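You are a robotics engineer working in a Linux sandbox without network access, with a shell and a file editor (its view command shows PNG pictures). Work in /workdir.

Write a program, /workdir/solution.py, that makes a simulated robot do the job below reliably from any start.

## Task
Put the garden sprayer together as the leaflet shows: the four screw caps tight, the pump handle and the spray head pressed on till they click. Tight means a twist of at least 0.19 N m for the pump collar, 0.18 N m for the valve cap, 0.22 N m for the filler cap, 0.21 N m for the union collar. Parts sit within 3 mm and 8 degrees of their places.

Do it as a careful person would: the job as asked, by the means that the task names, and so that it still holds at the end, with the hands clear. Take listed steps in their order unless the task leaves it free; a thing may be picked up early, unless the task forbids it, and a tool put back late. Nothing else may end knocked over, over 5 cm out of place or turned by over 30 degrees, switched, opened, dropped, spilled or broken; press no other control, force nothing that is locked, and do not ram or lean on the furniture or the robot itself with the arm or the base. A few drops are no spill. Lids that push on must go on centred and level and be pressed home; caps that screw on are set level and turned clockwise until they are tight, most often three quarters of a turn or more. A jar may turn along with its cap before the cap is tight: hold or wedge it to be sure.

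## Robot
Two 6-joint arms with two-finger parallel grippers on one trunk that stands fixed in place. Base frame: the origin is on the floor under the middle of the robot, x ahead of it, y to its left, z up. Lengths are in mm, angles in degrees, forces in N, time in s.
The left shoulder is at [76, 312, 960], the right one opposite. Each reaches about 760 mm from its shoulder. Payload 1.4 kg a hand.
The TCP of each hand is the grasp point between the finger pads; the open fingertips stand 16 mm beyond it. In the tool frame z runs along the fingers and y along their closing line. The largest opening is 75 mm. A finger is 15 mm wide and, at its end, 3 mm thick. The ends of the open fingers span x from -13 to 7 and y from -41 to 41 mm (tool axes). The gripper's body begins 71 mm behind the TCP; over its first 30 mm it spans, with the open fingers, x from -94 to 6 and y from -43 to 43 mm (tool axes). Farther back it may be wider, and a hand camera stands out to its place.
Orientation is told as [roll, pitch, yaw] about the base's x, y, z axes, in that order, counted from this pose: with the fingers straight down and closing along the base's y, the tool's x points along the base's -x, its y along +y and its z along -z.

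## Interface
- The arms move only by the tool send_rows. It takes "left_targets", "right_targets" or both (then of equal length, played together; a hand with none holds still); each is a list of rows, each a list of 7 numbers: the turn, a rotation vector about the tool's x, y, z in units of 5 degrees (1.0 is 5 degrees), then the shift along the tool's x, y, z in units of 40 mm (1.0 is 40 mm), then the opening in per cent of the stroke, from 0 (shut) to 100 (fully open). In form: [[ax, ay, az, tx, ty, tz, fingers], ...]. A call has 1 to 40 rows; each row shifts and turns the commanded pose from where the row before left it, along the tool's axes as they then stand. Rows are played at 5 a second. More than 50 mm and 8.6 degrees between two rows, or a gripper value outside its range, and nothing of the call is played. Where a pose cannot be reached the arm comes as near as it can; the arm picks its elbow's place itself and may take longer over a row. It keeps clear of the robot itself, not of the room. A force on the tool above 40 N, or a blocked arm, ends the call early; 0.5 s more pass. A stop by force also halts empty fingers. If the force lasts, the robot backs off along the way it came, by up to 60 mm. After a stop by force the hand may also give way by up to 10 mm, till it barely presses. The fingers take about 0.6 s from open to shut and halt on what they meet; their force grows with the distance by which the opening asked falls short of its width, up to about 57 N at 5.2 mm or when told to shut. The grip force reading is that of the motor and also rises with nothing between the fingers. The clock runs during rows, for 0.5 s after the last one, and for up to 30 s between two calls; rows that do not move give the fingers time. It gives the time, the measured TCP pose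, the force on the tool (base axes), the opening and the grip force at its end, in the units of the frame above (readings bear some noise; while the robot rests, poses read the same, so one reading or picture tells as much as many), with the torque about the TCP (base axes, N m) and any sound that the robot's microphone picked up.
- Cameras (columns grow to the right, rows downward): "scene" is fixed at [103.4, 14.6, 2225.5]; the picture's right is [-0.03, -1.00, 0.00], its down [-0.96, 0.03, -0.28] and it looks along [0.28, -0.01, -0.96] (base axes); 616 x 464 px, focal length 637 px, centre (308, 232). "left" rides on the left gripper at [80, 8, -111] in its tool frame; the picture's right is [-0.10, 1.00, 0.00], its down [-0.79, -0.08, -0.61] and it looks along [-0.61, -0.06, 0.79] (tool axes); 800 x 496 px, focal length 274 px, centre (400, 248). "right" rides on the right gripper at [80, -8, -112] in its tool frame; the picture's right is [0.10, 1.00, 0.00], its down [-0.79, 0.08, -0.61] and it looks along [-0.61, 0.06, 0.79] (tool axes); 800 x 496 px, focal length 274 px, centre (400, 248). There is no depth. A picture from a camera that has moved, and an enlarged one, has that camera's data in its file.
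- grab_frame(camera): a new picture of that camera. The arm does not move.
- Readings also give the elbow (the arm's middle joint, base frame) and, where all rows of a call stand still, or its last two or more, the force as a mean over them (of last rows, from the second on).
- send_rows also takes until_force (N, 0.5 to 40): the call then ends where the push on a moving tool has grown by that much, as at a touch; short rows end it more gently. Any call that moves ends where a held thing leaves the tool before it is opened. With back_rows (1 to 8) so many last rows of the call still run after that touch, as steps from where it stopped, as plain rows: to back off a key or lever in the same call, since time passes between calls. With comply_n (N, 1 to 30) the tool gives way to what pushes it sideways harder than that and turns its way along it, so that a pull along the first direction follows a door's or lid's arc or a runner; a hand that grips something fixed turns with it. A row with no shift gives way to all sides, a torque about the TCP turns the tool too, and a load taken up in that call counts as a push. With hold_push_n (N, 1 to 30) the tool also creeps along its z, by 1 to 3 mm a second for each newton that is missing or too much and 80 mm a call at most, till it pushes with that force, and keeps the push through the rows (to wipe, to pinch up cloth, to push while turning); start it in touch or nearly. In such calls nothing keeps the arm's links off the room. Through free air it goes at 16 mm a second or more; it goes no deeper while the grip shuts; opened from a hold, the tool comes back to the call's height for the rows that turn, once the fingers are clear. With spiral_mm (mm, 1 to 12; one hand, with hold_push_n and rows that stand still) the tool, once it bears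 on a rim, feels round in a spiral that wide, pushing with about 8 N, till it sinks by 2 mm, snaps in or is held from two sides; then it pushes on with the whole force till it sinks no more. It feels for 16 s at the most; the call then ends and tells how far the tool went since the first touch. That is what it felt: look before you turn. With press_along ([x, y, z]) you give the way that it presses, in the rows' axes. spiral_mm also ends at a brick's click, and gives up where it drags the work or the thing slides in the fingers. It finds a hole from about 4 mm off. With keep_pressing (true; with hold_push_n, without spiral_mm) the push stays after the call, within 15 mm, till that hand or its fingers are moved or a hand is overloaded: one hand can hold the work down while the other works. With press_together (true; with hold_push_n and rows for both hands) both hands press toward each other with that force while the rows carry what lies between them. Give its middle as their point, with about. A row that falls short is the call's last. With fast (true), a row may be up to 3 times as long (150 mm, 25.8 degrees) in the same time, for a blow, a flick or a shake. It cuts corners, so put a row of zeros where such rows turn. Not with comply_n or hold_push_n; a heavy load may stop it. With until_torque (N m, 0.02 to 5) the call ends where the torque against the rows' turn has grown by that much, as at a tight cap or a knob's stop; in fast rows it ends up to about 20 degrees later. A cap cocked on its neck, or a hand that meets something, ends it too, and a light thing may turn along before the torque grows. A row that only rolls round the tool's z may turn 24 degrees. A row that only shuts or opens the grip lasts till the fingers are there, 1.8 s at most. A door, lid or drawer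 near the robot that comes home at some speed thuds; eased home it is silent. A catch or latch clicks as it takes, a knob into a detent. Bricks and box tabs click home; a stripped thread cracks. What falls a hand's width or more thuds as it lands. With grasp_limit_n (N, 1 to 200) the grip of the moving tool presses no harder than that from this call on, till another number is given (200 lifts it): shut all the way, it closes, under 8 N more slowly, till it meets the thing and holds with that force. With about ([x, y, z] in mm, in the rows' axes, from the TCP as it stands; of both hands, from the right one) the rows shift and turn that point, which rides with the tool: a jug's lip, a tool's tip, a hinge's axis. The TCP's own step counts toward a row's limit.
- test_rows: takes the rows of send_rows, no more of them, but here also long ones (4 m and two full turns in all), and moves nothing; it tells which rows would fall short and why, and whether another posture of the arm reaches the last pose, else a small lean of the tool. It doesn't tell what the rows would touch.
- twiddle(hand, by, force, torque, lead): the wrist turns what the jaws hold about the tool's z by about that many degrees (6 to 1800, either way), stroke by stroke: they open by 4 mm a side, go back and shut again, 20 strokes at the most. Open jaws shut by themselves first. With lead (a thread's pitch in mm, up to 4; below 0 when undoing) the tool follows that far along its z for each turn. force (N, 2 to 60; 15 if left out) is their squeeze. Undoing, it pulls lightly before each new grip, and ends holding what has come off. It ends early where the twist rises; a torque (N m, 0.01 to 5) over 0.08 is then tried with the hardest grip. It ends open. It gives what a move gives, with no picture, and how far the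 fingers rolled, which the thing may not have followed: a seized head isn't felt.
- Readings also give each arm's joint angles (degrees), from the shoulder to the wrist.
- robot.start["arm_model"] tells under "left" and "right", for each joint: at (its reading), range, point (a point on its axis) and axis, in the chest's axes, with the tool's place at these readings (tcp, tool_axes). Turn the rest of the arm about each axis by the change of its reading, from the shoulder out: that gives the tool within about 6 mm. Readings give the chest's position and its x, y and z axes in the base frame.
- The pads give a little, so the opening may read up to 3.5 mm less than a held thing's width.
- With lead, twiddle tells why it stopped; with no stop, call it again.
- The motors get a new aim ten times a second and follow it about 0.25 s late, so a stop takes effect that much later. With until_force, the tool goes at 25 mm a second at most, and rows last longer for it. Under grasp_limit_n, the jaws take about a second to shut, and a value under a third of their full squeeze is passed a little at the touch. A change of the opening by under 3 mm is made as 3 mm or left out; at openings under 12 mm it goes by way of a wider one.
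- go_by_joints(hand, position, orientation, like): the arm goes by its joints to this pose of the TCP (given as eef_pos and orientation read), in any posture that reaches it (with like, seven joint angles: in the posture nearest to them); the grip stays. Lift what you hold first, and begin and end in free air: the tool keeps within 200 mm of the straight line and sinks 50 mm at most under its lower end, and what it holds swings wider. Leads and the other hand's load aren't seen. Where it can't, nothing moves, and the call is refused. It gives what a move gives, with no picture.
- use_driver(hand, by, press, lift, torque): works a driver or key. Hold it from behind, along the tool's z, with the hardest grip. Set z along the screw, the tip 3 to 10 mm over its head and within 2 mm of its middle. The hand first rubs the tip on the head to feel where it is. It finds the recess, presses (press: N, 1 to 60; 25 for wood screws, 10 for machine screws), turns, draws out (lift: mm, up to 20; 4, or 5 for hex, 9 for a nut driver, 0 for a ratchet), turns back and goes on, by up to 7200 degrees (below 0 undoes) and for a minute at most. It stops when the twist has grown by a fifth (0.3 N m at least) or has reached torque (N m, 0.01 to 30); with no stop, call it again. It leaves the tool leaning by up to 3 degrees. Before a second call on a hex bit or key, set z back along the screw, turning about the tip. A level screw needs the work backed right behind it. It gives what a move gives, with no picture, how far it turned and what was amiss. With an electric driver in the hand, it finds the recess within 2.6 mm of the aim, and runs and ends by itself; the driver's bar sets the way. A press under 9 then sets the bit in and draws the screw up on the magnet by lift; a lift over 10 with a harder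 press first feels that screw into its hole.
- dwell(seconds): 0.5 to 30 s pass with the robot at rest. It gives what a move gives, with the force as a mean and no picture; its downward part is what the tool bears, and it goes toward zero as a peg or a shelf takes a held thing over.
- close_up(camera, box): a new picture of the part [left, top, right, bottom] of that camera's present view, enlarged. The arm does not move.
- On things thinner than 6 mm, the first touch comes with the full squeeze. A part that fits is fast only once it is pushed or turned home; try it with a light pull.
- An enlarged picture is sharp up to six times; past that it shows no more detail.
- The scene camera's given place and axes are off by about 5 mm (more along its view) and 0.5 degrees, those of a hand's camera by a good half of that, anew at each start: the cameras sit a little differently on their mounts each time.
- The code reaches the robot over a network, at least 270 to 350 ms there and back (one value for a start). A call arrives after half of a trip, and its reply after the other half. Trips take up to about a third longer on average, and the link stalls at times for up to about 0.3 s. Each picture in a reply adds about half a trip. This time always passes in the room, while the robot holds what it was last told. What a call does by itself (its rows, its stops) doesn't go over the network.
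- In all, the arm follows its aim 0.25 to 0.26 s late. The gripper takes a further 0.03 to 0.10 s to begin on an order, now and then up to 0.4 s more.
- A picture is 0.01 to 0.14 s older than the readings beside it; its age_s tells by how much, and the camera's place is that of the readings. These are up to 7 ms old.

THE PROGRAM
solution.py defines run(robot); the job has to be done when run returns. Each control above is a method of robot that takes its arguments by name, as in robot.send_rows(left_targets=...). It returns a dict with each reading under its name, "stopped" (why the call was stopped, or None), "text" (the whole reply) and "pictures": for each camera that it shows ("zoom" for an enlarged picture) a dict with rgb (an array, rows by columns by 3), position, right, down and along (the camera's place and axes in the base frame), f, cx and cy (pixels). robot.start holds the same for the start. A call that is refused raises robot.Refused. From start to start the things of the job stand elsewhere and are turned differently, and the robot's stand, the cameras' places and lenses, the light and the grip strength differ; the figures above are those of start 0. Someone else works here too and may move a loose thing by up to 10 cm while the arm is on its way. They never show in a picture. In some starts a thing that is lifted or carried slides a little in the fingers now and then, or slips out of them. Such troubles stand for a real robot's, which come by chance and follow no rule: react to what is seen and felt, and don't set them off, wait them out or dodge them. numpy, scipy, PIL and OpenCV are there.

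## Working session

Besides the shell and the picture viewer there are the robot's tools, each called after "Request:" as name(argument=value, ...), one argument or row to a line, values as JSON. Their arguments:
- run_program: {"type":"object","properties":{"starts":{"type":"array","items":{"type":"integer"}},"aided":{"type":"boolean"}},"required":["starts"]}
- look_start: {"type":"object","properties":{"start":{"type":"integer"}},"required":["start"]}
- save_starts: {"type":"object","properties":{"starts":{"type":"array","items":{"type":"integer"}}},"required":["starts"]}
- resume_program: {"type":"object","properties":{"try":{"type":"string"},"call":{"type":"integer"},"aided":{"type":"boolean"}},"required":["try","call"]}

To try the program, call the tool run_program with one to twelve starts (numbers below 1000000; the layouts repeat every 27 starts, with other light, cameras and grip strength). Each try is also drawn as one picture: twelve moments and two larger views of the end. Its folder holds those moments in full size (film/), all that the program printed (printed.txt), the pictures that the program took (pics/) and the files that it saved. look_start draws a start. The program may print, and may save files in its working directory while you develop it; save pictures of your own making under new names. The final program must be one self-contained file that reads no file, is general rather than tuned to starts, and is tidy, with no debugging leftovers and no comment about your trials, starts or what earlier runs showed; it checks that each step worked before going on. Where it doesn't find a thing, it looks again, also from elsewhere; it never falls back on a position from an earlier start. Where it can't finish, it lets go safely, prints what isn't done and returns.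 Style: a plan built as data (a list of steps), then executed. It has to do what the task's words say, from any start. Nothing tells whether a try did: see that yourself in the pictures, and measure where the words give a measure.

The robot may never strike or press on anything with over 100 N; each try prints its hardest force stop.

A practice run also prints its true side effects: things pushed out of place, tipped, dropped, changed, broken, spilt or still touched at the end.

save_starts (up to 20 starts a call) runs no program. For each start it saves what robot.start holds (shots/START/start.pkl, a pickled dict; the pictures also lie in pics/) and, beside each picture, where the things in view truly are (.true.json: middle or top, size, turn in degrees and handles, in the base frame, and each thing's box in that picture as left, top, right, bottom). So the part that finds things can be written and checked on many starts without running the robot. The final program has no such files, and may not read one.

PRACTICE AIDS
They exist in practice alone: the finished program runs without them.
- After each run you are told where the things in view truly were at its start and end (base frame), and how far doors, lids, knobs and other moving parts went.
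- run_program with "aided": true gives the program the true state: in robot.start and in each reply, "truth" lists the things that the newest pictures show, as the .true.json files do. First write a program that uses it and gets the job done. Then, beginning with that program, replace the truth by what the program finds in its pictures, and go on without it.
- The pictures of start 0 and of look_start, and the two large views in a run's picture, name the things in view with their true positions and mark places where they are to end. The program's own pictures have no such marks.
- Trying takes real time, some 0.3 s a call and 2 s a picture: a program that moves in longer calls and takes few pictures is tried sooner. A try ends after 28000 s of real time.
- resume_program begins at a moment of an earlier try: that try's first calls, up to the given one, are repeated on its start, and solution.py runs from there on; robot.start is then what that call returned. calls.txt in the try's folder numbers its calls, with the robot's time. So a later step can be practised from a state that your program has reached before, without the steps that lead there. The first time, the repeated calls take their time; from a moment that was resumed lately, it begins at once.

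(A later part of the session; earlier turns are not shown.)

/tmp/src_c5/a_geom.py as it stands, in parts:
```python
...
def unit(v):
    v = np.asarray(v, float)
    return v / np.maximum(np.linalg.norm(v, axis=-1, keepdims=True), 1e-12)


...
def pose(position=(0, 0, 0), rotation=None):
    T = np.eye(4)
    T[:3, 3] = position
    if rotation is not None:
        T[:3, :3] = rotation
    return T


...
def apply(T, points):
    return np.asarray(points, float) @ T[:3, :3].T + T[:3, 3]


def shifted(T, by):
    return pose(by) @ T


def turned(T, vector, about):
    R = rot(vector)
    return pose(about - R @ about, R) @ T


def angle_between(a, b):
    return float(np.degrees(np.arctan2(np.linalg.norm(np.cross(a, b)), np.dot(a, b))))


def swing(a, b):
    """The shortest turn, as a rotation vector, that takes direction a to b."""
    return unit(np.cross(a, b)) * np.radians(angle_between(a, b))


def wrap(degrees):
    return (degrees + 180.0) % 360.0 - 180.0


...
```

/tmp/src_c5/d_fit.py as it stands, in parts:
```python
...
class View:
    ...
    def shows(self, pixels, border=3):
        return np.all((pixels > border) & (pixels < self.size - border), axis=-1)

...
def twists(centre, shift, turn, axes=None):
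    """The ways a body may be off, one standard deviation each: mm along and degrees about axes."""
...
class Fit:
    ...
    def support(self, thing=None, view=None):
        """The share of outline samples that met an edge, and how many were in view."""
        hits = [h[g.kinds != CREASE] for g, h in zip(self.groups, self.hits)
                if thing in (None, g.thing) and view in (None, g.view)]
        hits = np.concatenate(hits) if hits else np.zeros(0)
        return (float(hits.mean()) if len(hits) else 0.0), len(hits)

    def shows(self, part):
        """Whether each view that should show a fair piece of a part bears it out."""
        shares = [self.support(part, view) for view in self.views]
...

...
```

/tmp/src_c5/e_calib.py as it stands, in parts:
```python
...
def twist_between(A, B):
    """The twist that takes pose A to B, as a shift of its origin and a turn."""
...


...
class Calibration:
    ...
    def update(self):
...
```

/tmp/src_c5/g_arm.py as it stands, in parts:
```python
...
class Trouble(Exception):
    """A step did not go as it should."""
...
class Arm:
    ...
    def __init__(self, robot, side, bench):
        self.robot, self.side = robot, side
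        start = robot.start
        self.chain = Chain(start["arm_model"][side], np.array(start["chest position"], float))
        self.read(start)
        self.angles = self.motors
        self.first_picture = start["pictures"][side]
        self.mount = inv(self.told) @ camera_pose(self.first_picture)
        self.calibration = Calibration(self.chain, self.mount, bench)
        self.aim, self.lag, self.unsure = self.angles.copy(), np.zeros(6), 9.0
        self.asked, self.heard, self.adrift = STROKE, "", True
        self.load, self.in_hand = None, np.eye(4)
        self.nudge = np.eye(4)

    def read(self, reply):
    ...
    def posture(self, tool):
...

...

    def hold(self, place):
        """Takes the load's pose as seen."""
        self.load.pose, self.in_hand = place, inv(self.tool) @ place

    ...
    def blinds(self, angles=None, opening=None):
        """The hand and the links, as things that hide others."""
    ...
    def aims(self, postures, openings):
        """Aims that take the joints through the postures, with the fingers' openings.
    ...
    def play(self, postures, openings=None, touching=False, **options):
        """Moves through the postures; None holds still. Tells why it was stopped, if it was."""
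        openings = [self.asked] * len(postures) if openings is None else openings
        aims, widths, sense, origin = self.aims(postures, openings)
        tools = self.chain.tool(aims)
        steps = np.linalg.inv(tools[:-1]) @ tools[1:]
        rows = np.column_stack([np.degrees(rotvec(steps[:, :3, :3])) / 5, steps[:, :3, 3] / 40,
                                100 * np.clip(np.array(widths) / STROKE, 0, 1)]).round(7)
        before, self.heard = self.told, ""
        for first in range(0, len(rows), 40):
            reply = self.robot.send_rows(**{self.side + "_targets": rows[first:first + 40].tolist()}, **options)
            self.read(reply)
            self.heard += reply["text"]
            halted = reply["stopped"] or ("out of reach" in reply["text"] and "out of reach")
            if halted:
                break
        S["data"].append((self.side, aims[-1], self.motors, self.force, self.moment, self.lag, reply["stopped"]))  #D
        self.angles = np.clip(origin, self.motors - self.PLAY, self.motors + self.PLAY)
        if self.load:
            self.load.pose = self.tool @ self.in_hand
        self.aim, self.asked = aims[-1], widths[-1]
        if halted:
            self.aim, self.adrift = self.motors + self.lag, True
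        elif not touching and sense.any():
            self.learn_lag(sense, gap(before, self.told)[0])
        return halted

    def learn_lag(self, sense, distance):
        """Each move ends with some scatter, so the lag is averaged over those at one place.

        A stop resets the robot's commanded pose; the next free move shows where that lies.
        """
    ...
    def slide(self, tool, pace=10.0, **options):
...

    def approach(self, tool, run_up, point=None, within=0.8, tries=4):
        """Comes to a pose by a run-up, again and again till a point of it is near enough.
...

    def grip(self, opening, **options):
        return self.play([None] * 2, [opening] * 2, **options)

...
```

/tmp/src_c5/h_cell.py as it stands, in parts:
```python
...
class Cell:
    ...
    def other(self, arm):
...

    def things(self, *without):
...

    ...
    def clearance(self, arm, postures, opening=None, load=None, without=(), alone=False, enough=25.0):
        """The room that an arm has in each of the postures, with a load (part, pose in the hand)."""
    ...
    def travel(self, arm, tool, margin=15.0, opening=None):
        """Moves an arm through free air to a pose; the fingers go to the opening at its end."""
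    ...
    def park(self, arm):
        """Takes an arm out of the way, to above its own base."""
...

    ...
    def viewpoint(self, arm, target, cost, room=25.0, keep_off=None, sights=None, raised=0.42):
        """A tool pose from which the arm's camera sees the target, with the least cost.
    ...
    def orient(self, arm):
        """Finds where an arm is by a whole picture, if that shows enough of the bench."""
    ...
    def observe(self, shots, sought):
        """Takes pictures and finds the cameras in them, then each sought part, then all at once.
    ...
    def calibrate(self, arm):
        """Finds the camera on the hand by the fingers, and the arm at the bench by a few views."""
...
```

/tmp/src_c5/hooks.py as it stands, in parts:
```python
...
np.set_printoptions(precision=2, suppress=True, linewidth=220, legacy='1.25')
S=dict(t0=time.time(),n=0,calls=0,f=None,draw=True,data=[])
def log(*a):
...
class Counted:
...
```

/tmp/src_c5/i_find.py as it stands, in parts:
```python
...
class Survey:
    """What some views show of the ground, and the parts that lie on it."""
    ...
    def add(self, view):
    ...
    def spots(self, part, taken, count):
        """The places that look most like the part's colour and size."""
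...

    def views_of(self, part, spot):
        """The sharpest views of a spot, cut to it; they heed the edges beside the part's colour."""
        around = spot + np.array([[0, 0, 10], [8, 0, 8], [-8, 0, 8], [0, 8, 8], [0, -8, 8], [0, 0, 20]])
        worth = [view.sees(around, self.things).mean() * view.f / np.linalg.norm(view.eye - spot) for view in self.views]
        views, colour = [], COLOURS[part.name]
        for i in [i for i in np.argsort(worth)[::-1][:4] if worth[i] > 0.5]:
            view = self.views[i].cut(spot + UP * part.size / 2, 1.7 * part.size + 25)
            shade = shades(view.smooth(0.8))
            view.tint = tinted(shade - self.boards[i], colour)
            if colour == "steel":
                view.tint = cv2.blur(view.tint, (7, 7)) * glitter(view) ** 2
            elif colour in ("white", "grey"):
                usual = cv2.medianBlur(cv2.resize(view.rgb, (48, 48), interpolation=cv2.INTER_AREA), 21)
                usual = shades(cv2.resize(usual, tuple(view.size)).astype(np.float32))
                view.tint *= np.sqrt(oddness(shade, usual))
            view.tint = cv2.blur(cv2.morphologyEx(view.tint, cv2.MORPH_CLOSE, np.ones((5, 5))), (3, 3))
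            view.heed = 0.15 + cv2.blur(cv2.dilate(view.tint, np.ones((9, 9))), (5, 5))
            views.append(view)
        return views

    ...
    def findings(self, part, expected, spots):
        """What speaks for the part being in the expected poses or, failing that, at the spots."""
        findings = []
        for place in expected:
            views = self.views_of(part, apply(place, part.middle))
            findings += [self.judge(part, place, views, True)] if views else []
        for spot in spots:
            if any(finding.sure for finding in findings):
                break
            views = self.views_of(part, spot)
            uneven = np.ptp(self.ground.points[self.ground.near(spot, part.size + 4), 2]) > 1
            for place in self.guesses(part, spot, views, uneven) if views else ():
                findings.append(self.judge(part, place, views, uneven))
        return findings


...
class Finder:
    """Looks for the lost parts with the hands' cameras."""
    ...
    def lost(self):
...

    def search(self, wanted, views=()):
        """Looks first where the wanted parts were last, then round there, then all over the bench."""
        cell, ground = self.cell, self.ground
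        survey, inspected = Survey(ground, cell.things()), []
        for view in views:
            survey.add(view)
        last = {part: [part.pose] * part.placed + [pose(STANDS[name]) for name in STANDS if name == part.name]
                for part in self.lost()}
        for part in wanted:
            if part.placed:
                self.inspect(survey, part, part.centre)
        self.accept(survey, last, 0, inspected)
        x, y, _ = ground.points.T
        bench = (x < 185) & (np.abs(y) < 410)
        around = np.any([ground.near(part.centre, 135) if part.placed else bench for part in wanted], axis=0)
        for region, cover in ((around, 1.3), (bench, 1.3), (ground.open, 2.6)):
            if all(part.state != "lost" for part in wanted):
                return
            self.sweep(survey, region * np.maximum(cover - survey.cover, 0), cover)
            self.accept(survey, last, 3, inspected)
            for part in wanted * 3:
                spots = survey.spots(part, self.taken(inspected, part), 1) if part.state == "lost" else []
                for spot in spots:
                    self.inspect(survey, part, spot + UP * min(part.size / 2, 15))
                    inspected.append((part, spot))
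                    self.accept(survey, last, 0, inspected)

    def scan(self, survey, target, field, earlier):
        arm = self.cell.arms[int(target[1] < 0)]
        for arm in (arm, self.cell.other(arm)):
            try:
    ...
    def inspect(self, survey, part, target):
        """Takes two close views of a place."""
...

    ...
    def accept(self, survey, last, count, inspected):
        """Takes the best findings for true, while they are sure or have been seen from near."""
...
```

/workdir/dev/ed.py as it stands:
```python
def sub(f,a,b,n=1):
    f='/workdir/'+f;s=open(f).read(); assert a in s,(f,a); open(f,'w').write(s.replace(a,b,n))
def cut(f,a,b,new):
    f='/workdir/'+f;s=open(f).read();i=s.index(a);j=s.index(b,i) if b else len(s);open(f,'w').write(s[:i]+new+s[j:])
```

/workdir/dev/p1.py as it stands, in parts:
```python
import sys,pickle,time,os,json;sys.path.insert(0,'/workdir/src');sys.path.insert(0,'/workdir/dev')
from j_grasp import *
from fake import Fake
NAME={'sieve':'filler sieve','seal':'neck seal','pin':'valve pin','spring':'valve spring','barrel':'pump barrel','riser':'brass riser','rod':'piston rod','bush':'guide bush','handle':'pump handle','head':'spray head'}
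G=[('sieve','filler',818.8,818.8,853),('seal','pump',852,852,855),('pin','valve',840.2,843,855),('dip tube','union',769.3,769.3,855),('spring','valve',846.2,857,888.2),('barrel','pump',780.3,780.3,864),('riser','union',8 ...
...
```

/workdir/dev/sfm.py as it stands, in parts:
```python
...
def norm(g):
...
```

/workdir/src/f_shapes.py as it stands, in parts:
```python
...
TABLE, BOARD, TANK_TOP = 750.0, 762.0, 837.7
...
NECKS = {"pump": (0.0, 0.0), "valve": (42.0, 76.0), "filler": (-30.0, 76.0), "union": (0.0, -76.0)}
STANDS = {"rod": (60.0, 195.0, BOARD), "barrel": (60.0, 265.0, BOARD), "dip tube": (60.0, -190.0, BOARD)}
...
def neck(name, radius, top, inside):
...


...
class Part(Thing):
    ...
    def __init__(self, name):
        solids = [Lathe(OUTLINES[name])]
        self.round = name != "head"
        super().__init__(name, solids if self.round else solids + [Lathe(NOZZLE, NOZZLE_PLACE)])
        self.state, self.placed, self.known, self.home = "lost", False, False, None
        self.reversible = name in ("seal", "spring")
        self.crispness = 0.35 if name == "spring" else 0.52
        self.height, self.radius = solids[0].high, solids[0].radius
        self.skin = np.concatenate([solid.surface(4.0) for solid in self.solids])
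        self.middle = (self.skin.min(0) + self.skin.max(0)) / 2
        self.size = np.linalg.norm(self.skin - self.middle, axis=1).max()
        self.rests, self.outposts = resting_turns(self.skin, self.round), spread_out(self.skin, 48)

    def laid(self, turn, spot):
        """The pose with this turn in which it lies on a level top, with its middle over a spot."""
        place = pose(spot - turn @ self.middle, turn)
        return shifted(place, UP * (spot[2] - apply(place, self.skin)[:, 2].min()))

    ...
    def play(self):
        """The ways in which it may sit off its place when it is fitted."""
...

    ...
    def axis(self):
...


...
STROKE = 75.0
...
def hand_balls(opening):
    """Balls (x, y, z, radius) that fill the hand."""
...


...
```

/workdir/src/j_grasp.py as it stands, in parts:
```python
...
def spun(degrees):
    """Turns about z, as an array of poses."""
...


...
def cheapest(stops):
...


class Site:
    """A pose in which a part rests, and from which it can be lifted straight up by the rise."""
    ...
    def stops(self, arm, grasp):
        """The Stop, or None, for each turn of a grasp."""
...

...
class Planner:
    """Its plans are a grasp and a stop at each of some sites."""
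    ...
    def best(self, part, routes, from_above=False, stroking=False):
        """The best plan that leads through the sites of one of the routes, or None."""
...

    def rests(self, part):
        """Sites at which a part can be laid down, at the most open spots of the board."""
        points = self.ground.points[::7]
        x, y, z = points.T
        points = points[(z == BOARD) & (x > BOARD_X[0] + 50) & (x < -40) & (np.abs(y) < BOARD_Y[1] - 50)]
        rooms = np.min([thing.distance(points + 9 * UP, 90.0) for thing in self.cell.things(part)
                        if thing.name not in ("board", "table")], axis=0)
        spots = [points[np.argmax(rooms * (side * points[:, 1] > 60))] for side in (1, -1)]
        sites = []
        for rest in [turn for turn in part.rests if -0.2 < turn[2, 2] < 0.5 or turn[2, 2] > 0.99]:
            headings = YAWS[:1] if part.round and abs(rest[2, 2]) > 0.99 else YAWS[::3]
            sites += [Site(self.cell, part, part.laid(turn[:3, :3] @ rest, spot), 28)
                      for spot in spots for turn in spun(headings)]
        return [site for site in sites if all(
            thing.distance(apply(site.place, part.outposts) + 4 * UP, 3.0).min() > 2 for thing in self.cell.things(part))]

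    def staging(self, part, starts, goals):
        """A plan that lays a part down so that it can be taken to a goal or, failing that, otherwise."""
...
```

```bash
cd /workdir; cat > src/k_skill.py <<'E'
from j_grasp import *
from hooks import S  #D

# --------------------------------------------------------------------------------------
# Taking, carrying and watching parts
# --------------------------------------------------------------------------------------


def on_neck(neck, height):
    return np.array([*NECKS[neck], height])


def yaw_of(place):
    return float(np.degrees(np.arctan2(place[1, 0], place[0, 0])))


class Hands:
    def __init__(self, robot):
        self.cell = Cell(robot)
        self.finder = Finder(self.cell)
        self.planner = Planner(self.cell, self.finder.ground)

    def prepare(self):
        cell, views = self.cell, []
        for arm in cell.arms:
            cell.park(arm)
        for arm in cell.arms:
            views += cell.calibrate(arm)
            cell.park(arm)
        self.finder.search(self.finder.lost(), views)

    def find(self, part):
        if part.state == "lost":
            self.finder.search([part])
        if part.state == "lost":
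            raise Trouble(f"the {part.name} isn't found")

    # ---- holding

    def reach(self, part, stop):
        """Brings the open fingers round a part, looking at it before and after. Tells the tool's pose."""
        cell, arm = self.cell, stop.arm
        hold, expected = inv(part.pose) @ stop.tool, part.pose
        cell.travel(arm, shifted(stop.tool, stop.back), opening=stop.opening)
        cell.orient(arm)
        heading = 0.0 if part.round and abs(part.axis[2]) > 0.99 else 0.7
        for spread in (3.0, 1.0):
            before = part.pose
            ways = (part.play() if part.state == "fitted" and part.round else
                    twists(part.centre, [spread, spread, 0.7], [0.3, 0.3, heading * spread]))
            fit = cell.observe([(arm, part.centre, 2.6 * part.size + 25)], [(part, ways)])
            log("  look", part.name, fit.support(part), part.pose[:3, 3] - before[:3, 3], gap(before, part.pose)[1], "nudge", gap(arm.nudge @ arm.tool, arm.tool))  #D
            if not fit.shows(part) or np.linalg.norm(part.centre - apply(expected, part.middle)) > 7:
                part.pose = before
                if spread > 1 and not part.trusted:
                    part.lose()
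                    raise Trouble(f"the {part.name} isn't where it was")
            if spread > 1:
                arm.way_out = stop
                arm.approach(part.pose @ hold, 10 * unit(stop.back), within=1.2, tries=2)
        if gap(arm.tool, part.pose @ hold)[0] > 1.4:
            arm.approach(part.pose @ hold, 10 * unit(stop.back), within=1.2, tries=3)
        log("  at grasp", twist_between(part.pose @ hold, arm.tool) * [1, 1, 1, 57, 57, 57])  #D
        part.trusted = False
        return part.pose @ hold

    def close(self, arm, part, width, squeeze):
        """Shuts the fingers on a part. The soft seal gives way to about half its width."""
        least, most = (0.3 * width, width) if part.soft else (width - 4.5, width + 1.5)
        arm.grip(0, grasp_limit_n=12 if part.soft else squeeze)
        log("  gripped", arm.opening, "of", width)  #D
        if not max(least, 1.5) < arm.opening < most:
            part.lose()
            raise Trouble(f"the fingers don't hold the {part.name}")

    def take(self, part, grasp, stop, squeeze=30):
        arm = stop.arm
        self.reach(part, stop)
        self.close(arm, part, grasp.width, squeeze)
        arm.take(part, grasp)

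    def pick(self, part, grasp, stop):
        arm, part.pose = stop.arm, stop.site.place
        log(part.name, arm.side, grasp.label, stop.cost, stop.site.rise, arm.posture(stop.tool))  #D
        self.cell.park(self.cell.other(arm))
        self.take(part, grasp, stop)
        arm.way_out = None
        if arm.slide(shifted(arm.tool, UP * stop.site.rise), 6.0):
            arm.way_out = stop
            self.withdraw(arm)
            part.lose()
            raise Trouble(f"the {part.name} doesn't come free")

    def withdraw(self, arm):
        """Opens the fingers and takes them away from the place where they are."""
        stop, arm.way_out = arm.way_out, None
        if arm.load:
            arm.unload()
        arm.grip(stop.opening)
        arm.slide(shifted(arm.tool, stop.back), 7.0)

    def slips(self, arm, scale):
        """The ways in which a held part may have moved in the fingers."""
        pads = apply(arm.tool, [0, 0, 8])
        return twists(pads, np.array([1.5, 0.4, 1.5]) * scale, np.array([1.2, 3, 1.2]) * scale, arm.tool)

    def lay_down(self, stop):
        """Puts the held part on the board; it is then looked for anew."""
        cell, arm, part = self.cell, stop.arm, stop.arm.load
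        cell.travel(arm, shifted(stop.tool, UP * stop.site.rise))
        cell.orient(arm)
        before = arm.in_hand
        if not cell.observe([(arm, part.centre, 2.6 * part.size + 25)], [(part, self.slips(arm, 1.5))]).shows(part):
            arm.hold(arm.tool @ before)
        balls = hand_balls(arm.opening)
        lowest = min(apply(stop.tool @ arm.in_hand, part.skin)[:, 2].min(),
                     np.min(apply(stop.tool, balls[:, :3])[:, 2] - balls[:, 3]) - 1)
        arm.approach(shifted(stop.tool, UP * (BOARD + 0.3 - lowest)), 9 * UP, within=1.5, tries=2)
        arm.way_out = stop
        self.withdraw(arm)

    def free_hand(self, arm):
        """After a step has gone wrong, leaves the hand empty and in free air."""
        if arm.way_out:
            self.withdraw(arm)
        elif arm.load:
            part, foot = arm.load, arm.load.pose[:3, 3]
            if part.near_home():
                arm.slide(shifted(arm.tool, UP * max(part.clear_height + 10 - foot[2], 0)), 5.0)
            sites = self.planner.rests(part) + self.planner.rests(part, [np.eye(3)])
            stop = next(filter(None, (cheapest(site.stops(arm, arm.grasp)) for site in sites)), None)
            if stop is None:
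                raise Trouble(f"there is no place for the {part.name}")
            self.lay_down(stop)

    # ---- watching

    def post_watcher(self, arm, tools, part, places):
        """Takes the other arm to where it sees a part at some places from the side while this one works."""
        cell, watcher = self.cell, self.cell.other(arm)
        postures = arm.postures(np.array(tools))[0]
        busy = arm.balls(postures, STROKE).reshape(-1, 4)
        across = unit(np.cross(UP, places[0] - (tools[0] @ arm.mount)[:3, 3]))

        def cost(sight, distance, postures):
            return 1.5 * (1 - np.abs(sight @ across)) + np.abs(sight[:, 2] + 0.4) + distance / 600

        hiding = cell.things(part) + arm.blinds(postures[0], arm.opening)[1:]
        around = (part.radius + 3) * np.array([[0, 0, 0], [1, 0, 0], [-1, 0, 0], [0, 1, 0], [0, -1, 0]])
        sights = np.concatenate([place + around + UP * up for place in places for up in (4, 16)])
        cell.travel(watcher, cell.viewpoint(watcher, sights.mean(0), cost, keep_off=(busy, hiding), sights=sights))
        cell.orient(watcher)

    def watch(self, part, sought):
        """Looks with both cameras at a part on or over its neck."""
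        low, high = part.home[:3, 3] * [1, 1, 0] + 835 * UP, apply(part.pose, UP * part.height)
        field = max(105.0, np.linalg.norm(high - low) + 30)
        return self.cell.observe([(arm, (low + high) / 2, field) for arm in self.cell.arms], sought)

    def sight(self, arm, guide=None, scale=0.5):
        """Finds the held part, and the guide that it is to go onto."""
        part = arm.load
        for scale in (scale, 2.0, 4.0):
            before, sought = arm.in_hand, [(part, self.slips(arm, scale))]
            if guide:
                guide.pose = guide.home
                sought.append((guide, 1.3 * guide.play()))
            fit = self.watch(part, sought)
            log("  sight", fit.support(part), guide and fit.support(guide), "off", part.pose[:3, 3] - part.home[:3, 3] * [1, 1, 0], "guide", guide and (apply(guide.pose, UP * guide.height) - guide.home[:3, 3])[:2], "lean", np.degrees(swing(part.axis, UP))[:2], "F", arm.force, "hand", apply(arm.in_hand, [0, 0, 0]))  #D
            if fit.shows(part):
                if guide and fit.support(guide)[0] < 0.3 and fit.support(guide)[1] > 30:
                    guide.lose()
                    raise Trouble(f"the {guide.name} isn't in its place")
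                return
            arm.hold(arm.tool @ before)
        raise Trouble(f"the {part.name} isn't seen in the hand")

    def measure(self, part):
        """Finds a part that has been let go on its neck."""
        expected = part.pose
        for scale in (1.0, 2.5):
            part.pose = expected
            ways = twists(part.centre, np.array([1, 1, 2.5]) * scale, np.array([2, 2, 0 if part.round else 3]) * scale)
            fit = self.watch(part, [(part, ways)])
            log("  measure", part.name, fit.support(part), part.pose[:3, 3] - part.home[:3, 3] * [1, 1, 0], angle_between(part.axis, UP), yaw_of(part.pose))  #D
            if fit.shows(part):
                return
        part.pose = expected
        part.lose()
        raise Trouble(f"the {part.name} isn't seen on its neck")
E
cat > src/l_steps.py <<'E'
from k_skill import *

# --------------------------------------------------------------------------------------
# The kinds of step. Heights are those of a part's foot above the floor.
# --------------------------------------------------------------------------------------


class Insert:
    """Sets a part into or onto a neck, down to its seat.

    On the way it passes gates: heights at which it must be in line with a guide (a fitted part)
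    or else with the neck. It is let go at its seat, or at the height of release if there is one.
    """

    def __init__(self, part, neck, seat, gates, release=None, above=None, yaw=0.0):
        self.part, self.neck, self.seat, self.gates, self.yaw = part, neck, seat, gates, yaw
        self.release, self.above = release or seat, above or gates[0][0]

    def __str__(self):
        return f"fit the {self.part}"

    def done(self, part):
        return part.state == "fitted"

    def seated(self, part):
        off = part.pose[:3, 3] - on_neck(self.neck, self.seat)
        slack = 2.0 if part.name == "spring" else 1.0
        return (np.hypot(*off[:2]) < 2.2 * slack and -11 < off[2] < 1.4 * slack
                and angle_between(part.axis, UP) < 3.5 * slack)

    def do(self, hands, part):
        hands.find(part)
        if not self.seated(part):
            self.bring(hands, part)
        if part.state == "loose" and self.seated(part):
            part.state, part.known = "fitted", True
            part.home = pose(on_neck(self.neck, min(self.seat, part.pose[2, 3] + 1)), rot(UP * np.radians(yaw_of(part.pose))))

    def bring(self, hands, part):
        cell, planner, rise = hands.cell, hands.planner, self.above - self.release + 12
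        starts = planner.starts(part)
        goals = [Site(cell, part, pose(on_neck(self.neck, self.release)) @ spun(self.yaw + turn)[0], rise + 5, abs(turn) / 300)
                 for turn in ([0] if part.round else sorted(range(-150, 181, 30), key=abs))]
        plan = planner.best(part, [(start, goal) for goal in goals for start in starts])
        if plan is None:
            plan = planner.staging(part, starts, goals)
            if plan is None:
                part.lose()
                raise Trouble(f"the {part.name} can't be grasped")
            hands.pick(part, *plan[:2])
            return hands.lay_down(plan[2])
        grasp, pick, put = plan
        arm = put.arm
        hands.pick(part, grasp, pick)
        cell.travel(arm, shifted(put.tool, UP * rise))
        cell.orient(arm)
        hands.post_watcher(arm, [shifted(put.tool, UP * rise), put.tool, shifted(put.tool, put.back)], part,
                           [on_neck(self.neck, z) for z in (self.above, self.gates[-1][0])])
        spot = self.lower(hands, arm)
        arm.slide(arm.upright_at(spot, self.lowest(cell, arm, spot)), 4.0, touching=True)
        arm.way_out = put
        hands.withdraw(arm)
        part.pose, part.state = shifted(part.pose, UP * (self.seat - part.pose[2, 3])), "loose"
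        hands.measure(part)

    def spot(self, cell, guide):
        """What the part is to be centred on: the top of a guide, or else the neck."""
        if guide is None:
            return on_neck(self.neck, 0)
        return apply(cell.parts[guide].pose, UP * cell.parts[guide].height) * [1, 1, 0]

    def lowest(self, cell, arm, spot):
        """The height at which to let the part go, as it sits in the hand."""
        for height in self.release + np.array([-0.3, 1, 2.5, 4]):
            postures, slack = arm.postures(arm.upright_at(spot, height)[None])
            if slack[0] > 1 and cell.clearance(arm, postures, without=[arm.load], alone=True)[0] > -0.5:
                return height
        raise Trouble(f"the {self.part} sits badly in the hand")

    def lower(self, hands, arm):
        """Takes the held part down through its gates."""
        cell, part = hands.cell, arm.load
        hands.sight(arm, cell.parts.get(self.gates[0][1]), 1.5)
        for _ in range(4):
            self.lowest(cell, arm, on_neck(self.neck, 0))
            self.line_up(hands, arm)
            if all(self.pass_gate(hands, arm, *gate) for gate in self.gates):
                return self.spot(cell, self.gates[-1][1])
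            arm.slide(shifted(arm.tool, UP * (self.above + 6 - part.pose[2, 3])), 5.0)
        raise Trouble(f"the {self.part} doesn't go in")

    def line_up(self, hands, arm):
        cell, guide = hands.cell, self.gates[0][1]
        for _ in range(4):
            arm.hover(self.spot(cell, guide), self.above + 3)
            hands.sight(arm, cell.parts.get(guide))
            miss = np.linalg.norm((arm.load.pose[:3, 3] - self.spot(cell, guide))[:2])
            if miss < 0.9 and angle_between(arm.load.axis, UP) < 1.3:
                return

    def pass_gate(self, hands, arm, height, guide):
        part, spot = arm.load, self.spot(hands.cell, guide)
        if part.pose[2, 3] > height + 12:
            arm.hover(spot, height + 3)
        depth = max(height - 5, self.seat - 1)
        tool = arm.upright_at(spot, depth)
        arm.slide(tool, 2.5, touching=True)
        for radius in (2.0, 3.2, None):
            hands.sight(arm)
            lean = angle_between(part.axis, UP)
            if part.pose[2, 3] < height - 0.4 * (height - depth) and lean < 3:
                return True
            log(" blocked at", height)  #D
            if radius is None or lean > 4:
                return False
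            arm.wiggle(tool, radius)


class Fasten:
    """A step that makes a part fast which has been set on its neck."""

    def __init__(self, part, neck, home):
        self.part, self.neck, self.home = part, neck, home

    def done(self, part):
        return part.state == "fitted" and part.fast

    def attend(self, hands, part, stop, turn):
        """Brings the arms to where one can take the part and turn it, and the other can watch."""
        cell, arm = hands.cell, stop.arm
        tools = [turned(stop.tool, np.radians(angle) * UP, on_neck(self.neck, 0))
                 for angle in np.linspace(0, turn, 2 + int(abs(turn) / 20))] + [shifted(stop.tool, stop.back)]
        cell.park(cell.other(arm))
        cell.travel(arm, tools[-1], opening=stop.opening)
        hands.post_watcher(arm, tools, part, [part.pose[:3, 3]])


class Screw(Fasten):
    """Turns a cap clockwise, stroke by stroke, till it is tight at its home height."""

    PITCH, STOPPING_TORQUE, SLIPPING_TORQUE, FRICTION = 3.0, 0.25, 0.55, 0.55

    def __str__(self):
        return f"screw the {self.part} tight"

    def do(self, hands, part):
        part.pose = pose(on_neck(self.neck, part.pose[2, 3]))
        plan = hands.planner.best(part, [[Site(hands.cell, part, shifted(part.pose, UP * (self.home - part.pose[2, 3])), 12)]],
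                                  from_above=True, stroking=True)
        if plan is None:
            raise Trouble(f"there is no room to turn the {self.part}")
        grasp, stop = plan
        stop = stop._replace(tool=shifted(stop.tool, UP * (part.pose[2, 3] - self.home)))
        log("screw", part.name, stop.arm.side, grasp.label, stop.sweep, stop.arm.posture(stop.tool))  #D
        self.attend(hands, part, stop, -stop.sweep)
        hands.reach(part, stop)
        part.known = False
        self.tighten(hands, part, stop._replace(tool=shifted(stop.tool, -UP * stop.tool[2, 3] + UP * grasp.first[2, 3])))
        hands.withdraw(stop.arm)
        part.pose = part.home = pose(on_neck(self.neck, self.home))
        part.fast = part.known = True

    def tighten(self, hands, part, stop):
        """The stop's tool is that for a cap with its foot on the floor."""
        squeeze = self.SLIPPING_TORQUE / (2 * self.FRICTION * part.radius / 1000)
        first, total, halts = part.pose[2, 3], 0.0, 0
        for count in range(45):
            press = 2.0 if part.pose[2, 3] > first - 0.5 else 0.5
            turn, halted = self.stroke(hands, part, stop, squeeze, 0, stop.sweep, press)
            total, halts = total + turn, halts + halted
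            part.pose = shifted(part.pose, -UP * min(self.PITCH * turn / 360, part.pose[2, 3] - self.home))
            if halted or count % 3 == 0:
                hands.measure(part)
                above, lean = part.pose[2, 3] - self.home, angle_between(part.axis, UP)
                if above < 0.9 and halted and lean < 3:
                    return
                if above < 0.9:
                    squeeze *= 1.1
                elif halts > 2 or lean > 3.5 or total > 600 and part.pose[2, 3] > first - 1.2:
                    break
        for _ in range(2 + int(360 * max(first - part.pose[2, 3], 0) / self.PITCH / stop.sweep)):
            self.stroke(hands, part, stop, 1.3 * squeeze, stop.sweep, 0, -1.0)
            part.pose = shifted(part.pose, UP * min(self.PITCH * stop.sweep / 360, max(first - part.pose[2, 3], 0)))
        part.state, part.amiss = "loose", True
        raise Trouble(f"the {self.part} doesn't take its thread")

    def stroke(self, hands, part, stop, squeeze, first, last, press):
        """Turns the cap with one grip. Tells how far, and whether the torque rose to a halt."""
        arm, spot = stop.arm, on_neck(self.neck, 0)
        start = shifted(stop.tool, UP * part.pose[2, 3])
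        pressed = shifted(start, -UP * press)
        arm.play(arm.swing_round(start, spot, 0, first) + [None]) if first else None
        hands.close(arm, part, 2 * part.radius, squeeze)
        limit = dict(until_torque=self.STOPPING_TORQUE) if last > first else {}
        halted = arm.play(arm.swing_round(pressed, spot, first, last, self.PITCH), touching=True, **limit)
        turn = -np.degrees(twist_between(start, arm.tool)[5])
        halted = bool(halted) and turn < stop.sweep - 15
        log(" stroke", turn, halted, arm.twist(spot), arm.force)  #D
        if halted:
            arm.play(arm.swing_round(pressed, spot, turn, turn + 14, self.PITCH) + [None], touching=True)
            turn = -np.degrees(twist_between(start, arm.tool)[5])
            log("   more", turn, arm.twist(spot), arm.force)  #D
        back = arm.swing_round(start, spot, turn, 0)
        arm.play([None] * 2 + back + [None], [stop.opening] * (len(back) + 3))
        return turn, halted


class Press(Fasten):
    """Turns a part to its heading, if it has one, and presses it on till it clicks."""

    def __init__(self, part, neck, home, yaw=None):
        super().__init__(part, neck, home)
        self.yaw = yaw

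    def __str__(self):
        return f"press the {self.part} on"

    def turn_left(self, part):
        return 0.0 if self.yaw is None else wrap(self.yaw - yaw_of(part.pose))

    def plan(self, hands, part):
        """A grasp and a stop, and how far the part can be turned with them."""
        wanted, spot = self.turn_left(part), on_neck(self.neck, 0)
        for turn in (wanted, wanted / 2, wanted / 3, wanted / 5):
            sites = [Site(hands.cell, part, turned(part.pose, np.radians(angle) * UP, spot), 5)
                     for angle in np.linspace(0, turn, 1 + int(np.ceil(abs(turn) / 25)))]
            plan = hands.planner.best(part, [sites], from_above=True)
            if plan:
                return plan[0], plan[1], plan[-1], turn
        raise Trouble(f"there is no room to press the {self.part}")

    def do(self, hands, part):
        part.pose = pose(on_neck(self.neck, part.pose[2, 3])) @ spun(yaw_of(part.pose))[0]
        grasp, stop, last, turn = self.plan(hands, part)
        arm, spot = stop.arm, on_neck(self.neck, 0)
        log("press", part.name, arm.side, grasp.label, turn, arm.posture(stop.tool))  #D
        self.attend(hands, part, stop, turn)
        hands.take(part, grasp, stop, squeeze=200)
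        for _ in range(3):
            arm.play(arm.swing_round(arm.tool, spot, 0, -turn) + [None], touching=True)
            arm.way_out = last
            hands.sight(arm)
            turn = self.turn_left(part)
            if not 2 < abs(turn) < 15:
                break
        if abs(turn) < 5 and not part.clicked:
            part.clicked = self.push(arm)
        hands.withdraw(arm)
        part.state = "fitted"
        hands.measure(part)
        part.fast = part.clicked and part.pose[2, 3] < self.home + 1.2 and abs(self.turn_left(part)) < 5.5
        part.clicked &= part.pose[2, 3] < self.home + 1.2

    def push(self, arm):
        """Pushes straight down, steering against the joints' give. Tells whether it clicked."""
        start, steer, rest = arm.tool, np.zeros(6), arm.force[2]
        for depth in np.arange(2, 44, 2.0):
            aim = pose(start[:3, 3] - UP * depth + steer[:3], rot(steer[3:]) @ start[:3, :3])
            halted = arm.play([arm.posture(aim), None], touching=True)
            drift = twist_between(arm.tool, start)
            steer += 0.6 * drift * [1, 1, 0, 1, 1, 1]
            clicked = "snap" in arm.heard or "click" in arm.heard
            log("  push", depth, drift * [1, 1, 1, 57, 57, 57], arm.force, clicked)  #D
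            if clicked or halted or arm.force[2] - rest > 35:
                break
        arm.slide(pose(start[:3, 3] - UP * drift[2], start[:3, :3]), 4.0, touching=True)
        return clicked
E
cat > src/m_plan.py <<'E'
from l_steps import *

# --------------------------------------------------------------------------------------
# The plan, in the leaflet's order
# --------------------------------------------------------------------------------------

PLAN = [
    Insert("sieve", "filler", 818.8, [(853.0, None)]),
    Insert("seal", "pump", 852.0, [(855.0, None)]),
    Insert("pin", "valve", 840.2, [(855.0, None)], release=843.0),
    Insert("dip tube", "union", 769.3, [(855.0, None)]),
    Insert("spring", "valve", 846.2, [(888.2, "pin")], release=857.0),
    Insert("barrel", "pump", 780.3, [(864.0, "seal"), (852.0, None)]),
    Insert("riser", "union", 858.4, [(868.4, "dip tube")]),
    Insert("rod", "pump", 784.3, [(873.0, "barrel")]),
    Insert("bush", "pump", 865.1, [(924.3, "rod"), (873.0, "barrel")]),
    Insert("filler cap", "filler", 851.2, [(861.8, "sieve")]),
    Screw("filler cap", "filler", 842.4),
    Insert("valve cap", "valve", 853.0, [(866.2, "pin")], above=888.2),
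    Screw("valve cap", "valve", 844.3),
    Insert("union collar", "union", 852.9, [(892.3, "riser"), (868.4, "riser")], above=920.7),
    Screw("union collar", "union", 843.8),
    Insert("pump collar", "pump", 852.9, [(885.3, "rod"), (873.2, "barrel")], above=924.3),
    Screw("pump collar", "pump", 844.0),
    Insert("head", "union", 903.0, [(920.7, "riser")], yaw=-90.0),
    Press("head", "union", 900.7, yaw=-90.0),
    Insert("handle", "pump", 909.0, [(924.3, "rod")]),
    Press("handle", "pump", 906.8),
]
TRIES = 9


def left_to_do(hands):
    return [step for step in PLAN if not step.done(hands.cell.parts[step.part])]


def clear_hands(hands):
    for arm in hands.cell.arms:
        for _ in range(3):
            try:
                hands.free_hand(arm)
                break
            except Trouble as trouble:
                print(trouble)


def carry_out(hands):
    """Does the first step that isn't done, again and again, till none is left or one keeps failing."""
    tries = dict.fromkeys(PLAN, 0)
    while left_to_do(hands):
        step = left_to_do(hands)[0]
        tries[step] += 1
        if tries[step] > TRIES:
            return
        S["hook"](hands, step)  #D
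        try:
            step.do(hands, hands.cell.parts[step.part])
        except Trouble as trouble:
            print(f"{step}: {trouble}")
            log("TROUBLE", step, ":", trouble)  #D
            clear_hands(hands)


def run(robot):
    try:
        hands = Hands(robot)
        for step in PLAN:
            if isinstance(step, Insert):
                part = hands.cell.parts[step.part]
                part.home, part.clear_height = pose(on_neck(step.neck, step.seat)), step.above
        hands.prepare()
    except Trouble as trouble:
        print(f"Nothing is done: {trouble}")
        return
    carry_out(hands)
    for arm in hands.cell.arms:
        try:
            hands.cell.park(arm)
        except Trouble as trouble:
            print(trouble)
    left = left_to_do(hands)
    print("Not done: " + "; ".join(map(str, left)) if left else "The sprayer is put together.")
E
cd dev; python - <<'E'
from ed import *
sub('src/f_shapes.py','''        self.state, self.placed, self.known, self.home = "lost", False, False, None
        self.reversible = name in ("seal", "spring")
''','''        self.state, self.home, self.clear_height = "lost", None, None
        self.placed = self.known = self.trusted = self.amiss = self.clicked = self.fast = False
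        self.reversible, self.soft = name in ("seal", "spring"), name == "seal"
''')
sub('src/f_shapes.py','''    def laid(self, turn, spot):''','''    def lose(self):
        self.state, self.known = "lost", False

    def near_home(self):
        return np.linalg.norm((self.pose - self.home)[:2, 3]) < 25

    def laid(self, turn, spot):''')
sub('src/g_arm.py','''        self.load, self.in_hand = None, np.eye(4)
''','''        self.load, self.in_hand, self.grasp, self.least_opening, self.way_out = None, np.eye(4), None, 0.0, None
''')
sub('src/g_arm.py','''    def hold(self, place):''','''    def take(self, part, grasp):
        """Takes note of a part that the fingers have shut on, and so have centred or squashed."""
        self.load, self.grasp, self.in_hand, part.state = part, grasp, inv(self.tool) @ part.pose, "held"
        self.in_hand[1, 3] -= apply(self.in_hand, grasp.point)[1]
        self.least_opening = self.opening - min(0.5 * self.opening, 8.0)
        if part.soft:
            line = self.in_hand[1, :3]
            part.solids[0].place = pose(rotation=np.eye(3) - (1 - (self.opening + 0.5) / grasp.width) * np.outer(line, line))

    def unload(self):
        self.load.solids[0].place = np.eye(4)
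        self.load.lose()
        self.load = None

    def hold(self, place):''')
sub('src/g_arm.py','''            if halted:
                break
''','''            if halted:
                if self.load:
                    self.read(self.robot.dwell(seconds=1.0))
                break
''')
sub('src/g_arm.py','''            self.learn_lag(sense, gap(before, self.told)[0])
        return halted
''','''            self.learn_lag(sense, gap(before, self.told)[0])
        if self.load and self.opening < self.least_opening:
            name = self.load.name
            self.unload()
            raise Trouble(f"the {name} has slipped out of the fingers")
        return halted
''')
sub('src/g_arm.py','''    def grip(self, opening, **options):''','''    def upright_at(self, spot, height):
        """The tool pose that puts the held part upright over a spot, with its foot at a height."""
        foot = self.load.pose[:3, 3]
        return shifted(turned(self.tool, swing(self.load.axis, UP), foot), [*spot[:2], height] - foot)

    def hover(self, spot, height):
        self.approach(self.upright_at(spot, height), 9 * UP, spot + UP * height, 0.7)

    def wiggle(self, tool, radius):
        """Moves round a pose in a spiral, and back to it."""
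        turns = np.linspace(0, 4 * np.pi, 25)
        radii = radius * np.interp(turns, [0, 2 * np.pi, 3.6 * np.pi, 4 * np.pi], [0.3, 0.8, 1, 0])
        tools = [shifted(tool, [r * np.cos(a), r * np.sin(a), 0]) for r, a in zip(radii, turns)]
        self.play(list(self.postures(tools)[0]) + [None], touching=True)

    def swing_round(self, start, spot, first, last, pitch=0.0):
        """Postures that turn the tool clockwise round a spot, from one angle to another."""
        angles = np.linspace(first, last, 2 + int(abs(last - first) / 6))
        return list(self.postures([shifted(turned(start, -np.radians(a) * UP, spot), -UP * pitch * a / 360)
                                   for a in angles[1:]])[0])

    def twist(self, spot):
        """The torque, in N m, that the hand meets against a clockwise turn round a spot."""
        return self.moment[2] + np.cross(self.tool[:3, 3] - spot, self.force)[2] / 1000

    def grip(self, opening, **options):''')
sub('src/j_grasp.py','''    def rests(self, part):
        """Sites at which a part can be laid down, at the most open spots of the board."""
''','''    def rests(self, part, turns=None):
        """Sites at which a part can be laid down, upright or on its side, at the board's most open spots."""
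''')
sub('src/j_grasp.py','''        for rest in [turn for turn''','''        for rest in turns or [turn for turn''')
sub('src/l_steps.py','''        if not self.seated(part):
            self.bring(hands, part)
''','''        if part.amiss or not self.seated(part):
            part.amiss = False
            self.bring(hands, part)
''')
# finder
sub('src/i_find.py','''    def views_of(self, part, spot):
        """The sharpest views of a spot, cut to it; they heed the edges beside the part's colour."""
''','''    def views_of(self, part, spot, middle):
        """The sharpest views of a spot, cut round a middle; they heed the edges beside the part's colour."""
''')
sub('src/i_find.py',"cut(spot + UP * part.size / 2, 1.7","cut(middle, 1.7")
sub('src/i_find.py','''            views = self.views_of(part, apply(place, part.middle))
''','''            middle, top = apply(place, part.middle), apply(place, part.outposts)[:, 2].max()
            views = self.views_of(part, np.array([*middle[:2], top - 8]), middle)
''')
sub('src/i_find.py',"views = self.views_of(part, spot)","views = self.views_of(part, spot, spot + UP * part.size / 2)")
cut('src/i_find.py','    def search(self, wanted','        x, y, _ = ground.points.T','''    def search(self, wanted, views=()):
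        """While parts are missing, the arms keep well above the bench."""
        before = {part: part.centre for part in wanted if part.placed}
        for arm in self.cell.arms:
            self.cell.park(arm)
        self.cell.wary = True
        try:
            self.look_for(wanted, views)
        finally:
            self.cell.wary = False
        for part, centre in before.items():
            part.trusted = np.linalg.norm(part.centre - centre) < 3

    def expected(self, part):
        """Where a part was last, and where it may have been put."""
        places = [part.pose] * part.placed + [pose(STANDS[name]) for name in STANDS if name == part.name]
        return places + [pose(part.home[:3, 3], rot(swing(part.axis, UP)) @ part.pose[:3, :3])] * bool(part.placed and part.near_home())

    def look_for(self, wanted, views):
        """Looks first where the wanted parts were last, then round there, then all over the bench."""
        cell, ground = self.cell, self.ground
        survey, inspected = Survey(ground, cell.things()), []
        for view in views:
            survey.add(view)
        last = {part: self.expected(part) for part in self.lost()}
        for part in (part for part in wanted if part.placed):
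            spot = ground.points[np.argmin(np.linalg.norm((ground.points - part.centre)[:, :2], axis=1))]
            self.inspect(survey, part, apply(part.home, UP * part.height) if part.near_home() else spot + UP * min(part.size / 2, 15))
        self.accept(survey, last, 0, inspected)
''')
sub('src/hooks.py',"draw=True,data=[])","draw=True,data=[],hook=lambda *a:None)")
sub('src/g_arm.py','''        S["data"].append((self.side, aims[-1], self.motors, self.force, self.moment, self.lag, reply["stopped"]))  #D
''','')
E
cat > /workdir/dev/drv.py <<'E'
import sys,pickle; sys.path.insert(0,'/workdir/src')
from m_plan import *
import m_plan,hooks
NAME={'sieve':'filler sieve','seal':'neck seal','pin':'valve pin','spring':'valve spring','barrel':'pump barrel','riser':'brass riser','rod':'piston rod','bush':'guide bush','handle':'pump handle','head':'spray head'}
def hook(h,step):
    k=PLAN.index(step);log('STEP',k,step)
    if hooks.S.get('save'): pickle.dump(h,open(f'state_c{hooks.S["calls"]}.pkl','wb'))
    if k>hooks.S.get('until',99): raise SystemExit
hooks.S['hook']=hook
def load(robot,run,calls):
    import glob
    h=pickle.load(open(glob.glob(f'/workdir/runs/{run}*/state_c{calls}.pkl')[0],'rb'));hooks.S['calls']=calls
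    for a in h.cell.arms: a.robot=robot
    return h
def go(robot,draw=False,until=99,resume=None):
    robot=hooks.Counted(robot);hooks.S.update(draw=draw,save=True,until=until)
    try:
        if resume:
            h=load(robot,*resume);carry_out(h);[h.cell.park(a) for a in h.cell.arms];print([str(s) for s in left_to_do(h)])
        else: m_plan.run(robot)
    except SystemExit: pass
    log('END')
E
cat > /workdir/solution.py <<'E'
import sys; sys.path.insert(0,'/workdir/dev')
from drv import go
def run(robot): go(robot,draw=True)
E
cd /tmp; python -c "
import sys;sys.path.insert(0,'/workdir');import solution"; python -m pyflakes /workdir/src/*.py 2>&1 | grep -v "import \*\|may be undefined" | head
```

```text
python3.13: No module named pyflakes
```

```bash
cd /workdir/dev; python - <<'E'
from ed import *
sub('src/l_steps.py','''            part.state, part.known = "fitted", True
            part.home = pose(on_neck(self.neck, min(self.seat, part.pose[2, 3] + 1)), rot(UP * np.radians(yaw_of(part.pose))))
''','''            height = part.pose[2, 3] if part.pose[2, 3] < self.seat - 1.5 else self.seat
            part.pose = part.home = pose(on_neck(self.neck, height)) @ spun(yaw_of(part.pose))[0]
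            part.state, part.known = "fitted", True
''')
sub('src/l_steps.py','''        part.state = "fitted"
        hands.measure(part)
''','''        part.state = "loose"
        hands.measure(part)
        part.state, part.known = "fitted", True
''')
sub('src/l_steps.py','''        arm.play(arm.swing_round(start, spot, 0, first) + [None]) if first else None
''','''        if first:
            arm.play(arm.swing_round(start, spot, 0, first) + [None])
''')
E
```

```text
(no output)
```

Request:
run_program(
  starts=[2],
)

```text
start 2: the program ran to its end; ended at 3633 s after 1568 calls; force stops 17, the hardest at 63 N; side effects: none; picture: runs/024_start2/film.png
truly, at the start (base frame, mm): neck seal middle [390.0, 118.0, 768.0], turned -114.0 degrees; pump barrel middle [722.0, 182.0, 808.0], turned -117.0 degrees; piston rod middle [660.0, 62.0, 832.0], turned -90.0 degrees; guide bush middle [519.0, 36.0, 770.0], turned 161.0 degrees; valve pin middle [448.0, 127.0, 786.0], turned -22.0 degrees; valve spring middle [408.0, 25.0, 772.0], turned 131.0 degrees; filler sieve middle [409.0, -188.0, 783.0], turned 19.0 degrees; dip tube middle [660.0, -323.0, 811.0], turned -90.0 degrees; brass riser middle [480.0, -118.0, 793.0], turned -87.0 degrees; pump collar middle [575.0, 132.0, 783.0], turned -90.0 degrees; pump handle middle [477.0, 184.0, 777.0], turned 94.0 degrees; valve cap middle [464.0, 35.0, 775.0], turned 100.0 degrees; filler cap middle [467.0, -249.0, 774.0], turned 2.0 degrees; union collar middle [497.0, -348.0, 778.0], turned 42.0 degrees; spray head middle [396.0, -311.0, 773.0], turned 68.0 degrees; sprayer tank middle [600.0, -133.0, 809.0], turned -90.0 degrees
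truly, at the end (base frame, mm): neck seal middle [596.0, 68.0, 875.0], turned -90.0 degrees; pump barrel middle [599.0, 64.0, 844.0], turned -75.0 degrees; piston rod middle [595.0, 68.0, 871.0], turned -63.0 degrees; guide bush middle [593.0, 71.0, 890.0], turned -163.0 degrees; valve pin middle [582.0, 154.0, 867.0], turned 9.0 degrees; dip tube middle [646.0, 4.0, 849.0], turned -21.0 degrees; brass riser middle [446.0, -107.0, 771.0], turned 65.0 degrees; pump collar middle [647.0, 192.0, 783.0], turned -102.0 degrees; pump handle middle [508.0, 196.0, 777.0], turned 93.0 degrees; valve cap middle [583.0, 154.0, 868.0], turned -13.0 degrees; filler cap middle [527.0, 108.0, 858.0], turned 53.0 degrees; union collar middle [516.0, -337.0, 778.0], turned 41.0 degrees; spray head middle [415.0, -297.0, 773.0], turned 66.0 degrees; red tea towel middle [721.0, 474.0, 782.0], its own corners [[674.0, 604.0, 751.0], [704.0, 445.0, 751.0], [769.0, 421.0, 757.0], [738.0, 540.0, 815.0]], 14% lying open; sprayer tank middle [602.0, 61.0, 826.0], turned -52.0 degrees; green tube middle [481.0, -734.0, 754.0]
screw the valve cap tight: the valve cap doesn't take its thread
fit the valve cap: the right arm doesn't get where it should
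the right arm doesn't get where it should
the right arm doesn't get where it should
the right arm doesn't get where it should
fit the valve cap: the valve cap isn't where it was
the right arm doesn't get where it should
the right arm doesn't get where it should
the right arm doesn't get where it should
fit the valve cap: the valve cap isn't found
fit the valve cap: the valve cap isn't found
fit the valve cap: the valve cap isn't found
fit the valve cap: the valve cap isn't found
fit the valve cap: the valve cap isn't found
fit the valve cap: the valve cap isn't found
Not done: fit the valve cap; screw the valve cap tight; fit the union collar; screw the union collar tight; fit the pump collar; screw the pump collar tight; fit the head; press the head on; fit the handle; press the handle on
```

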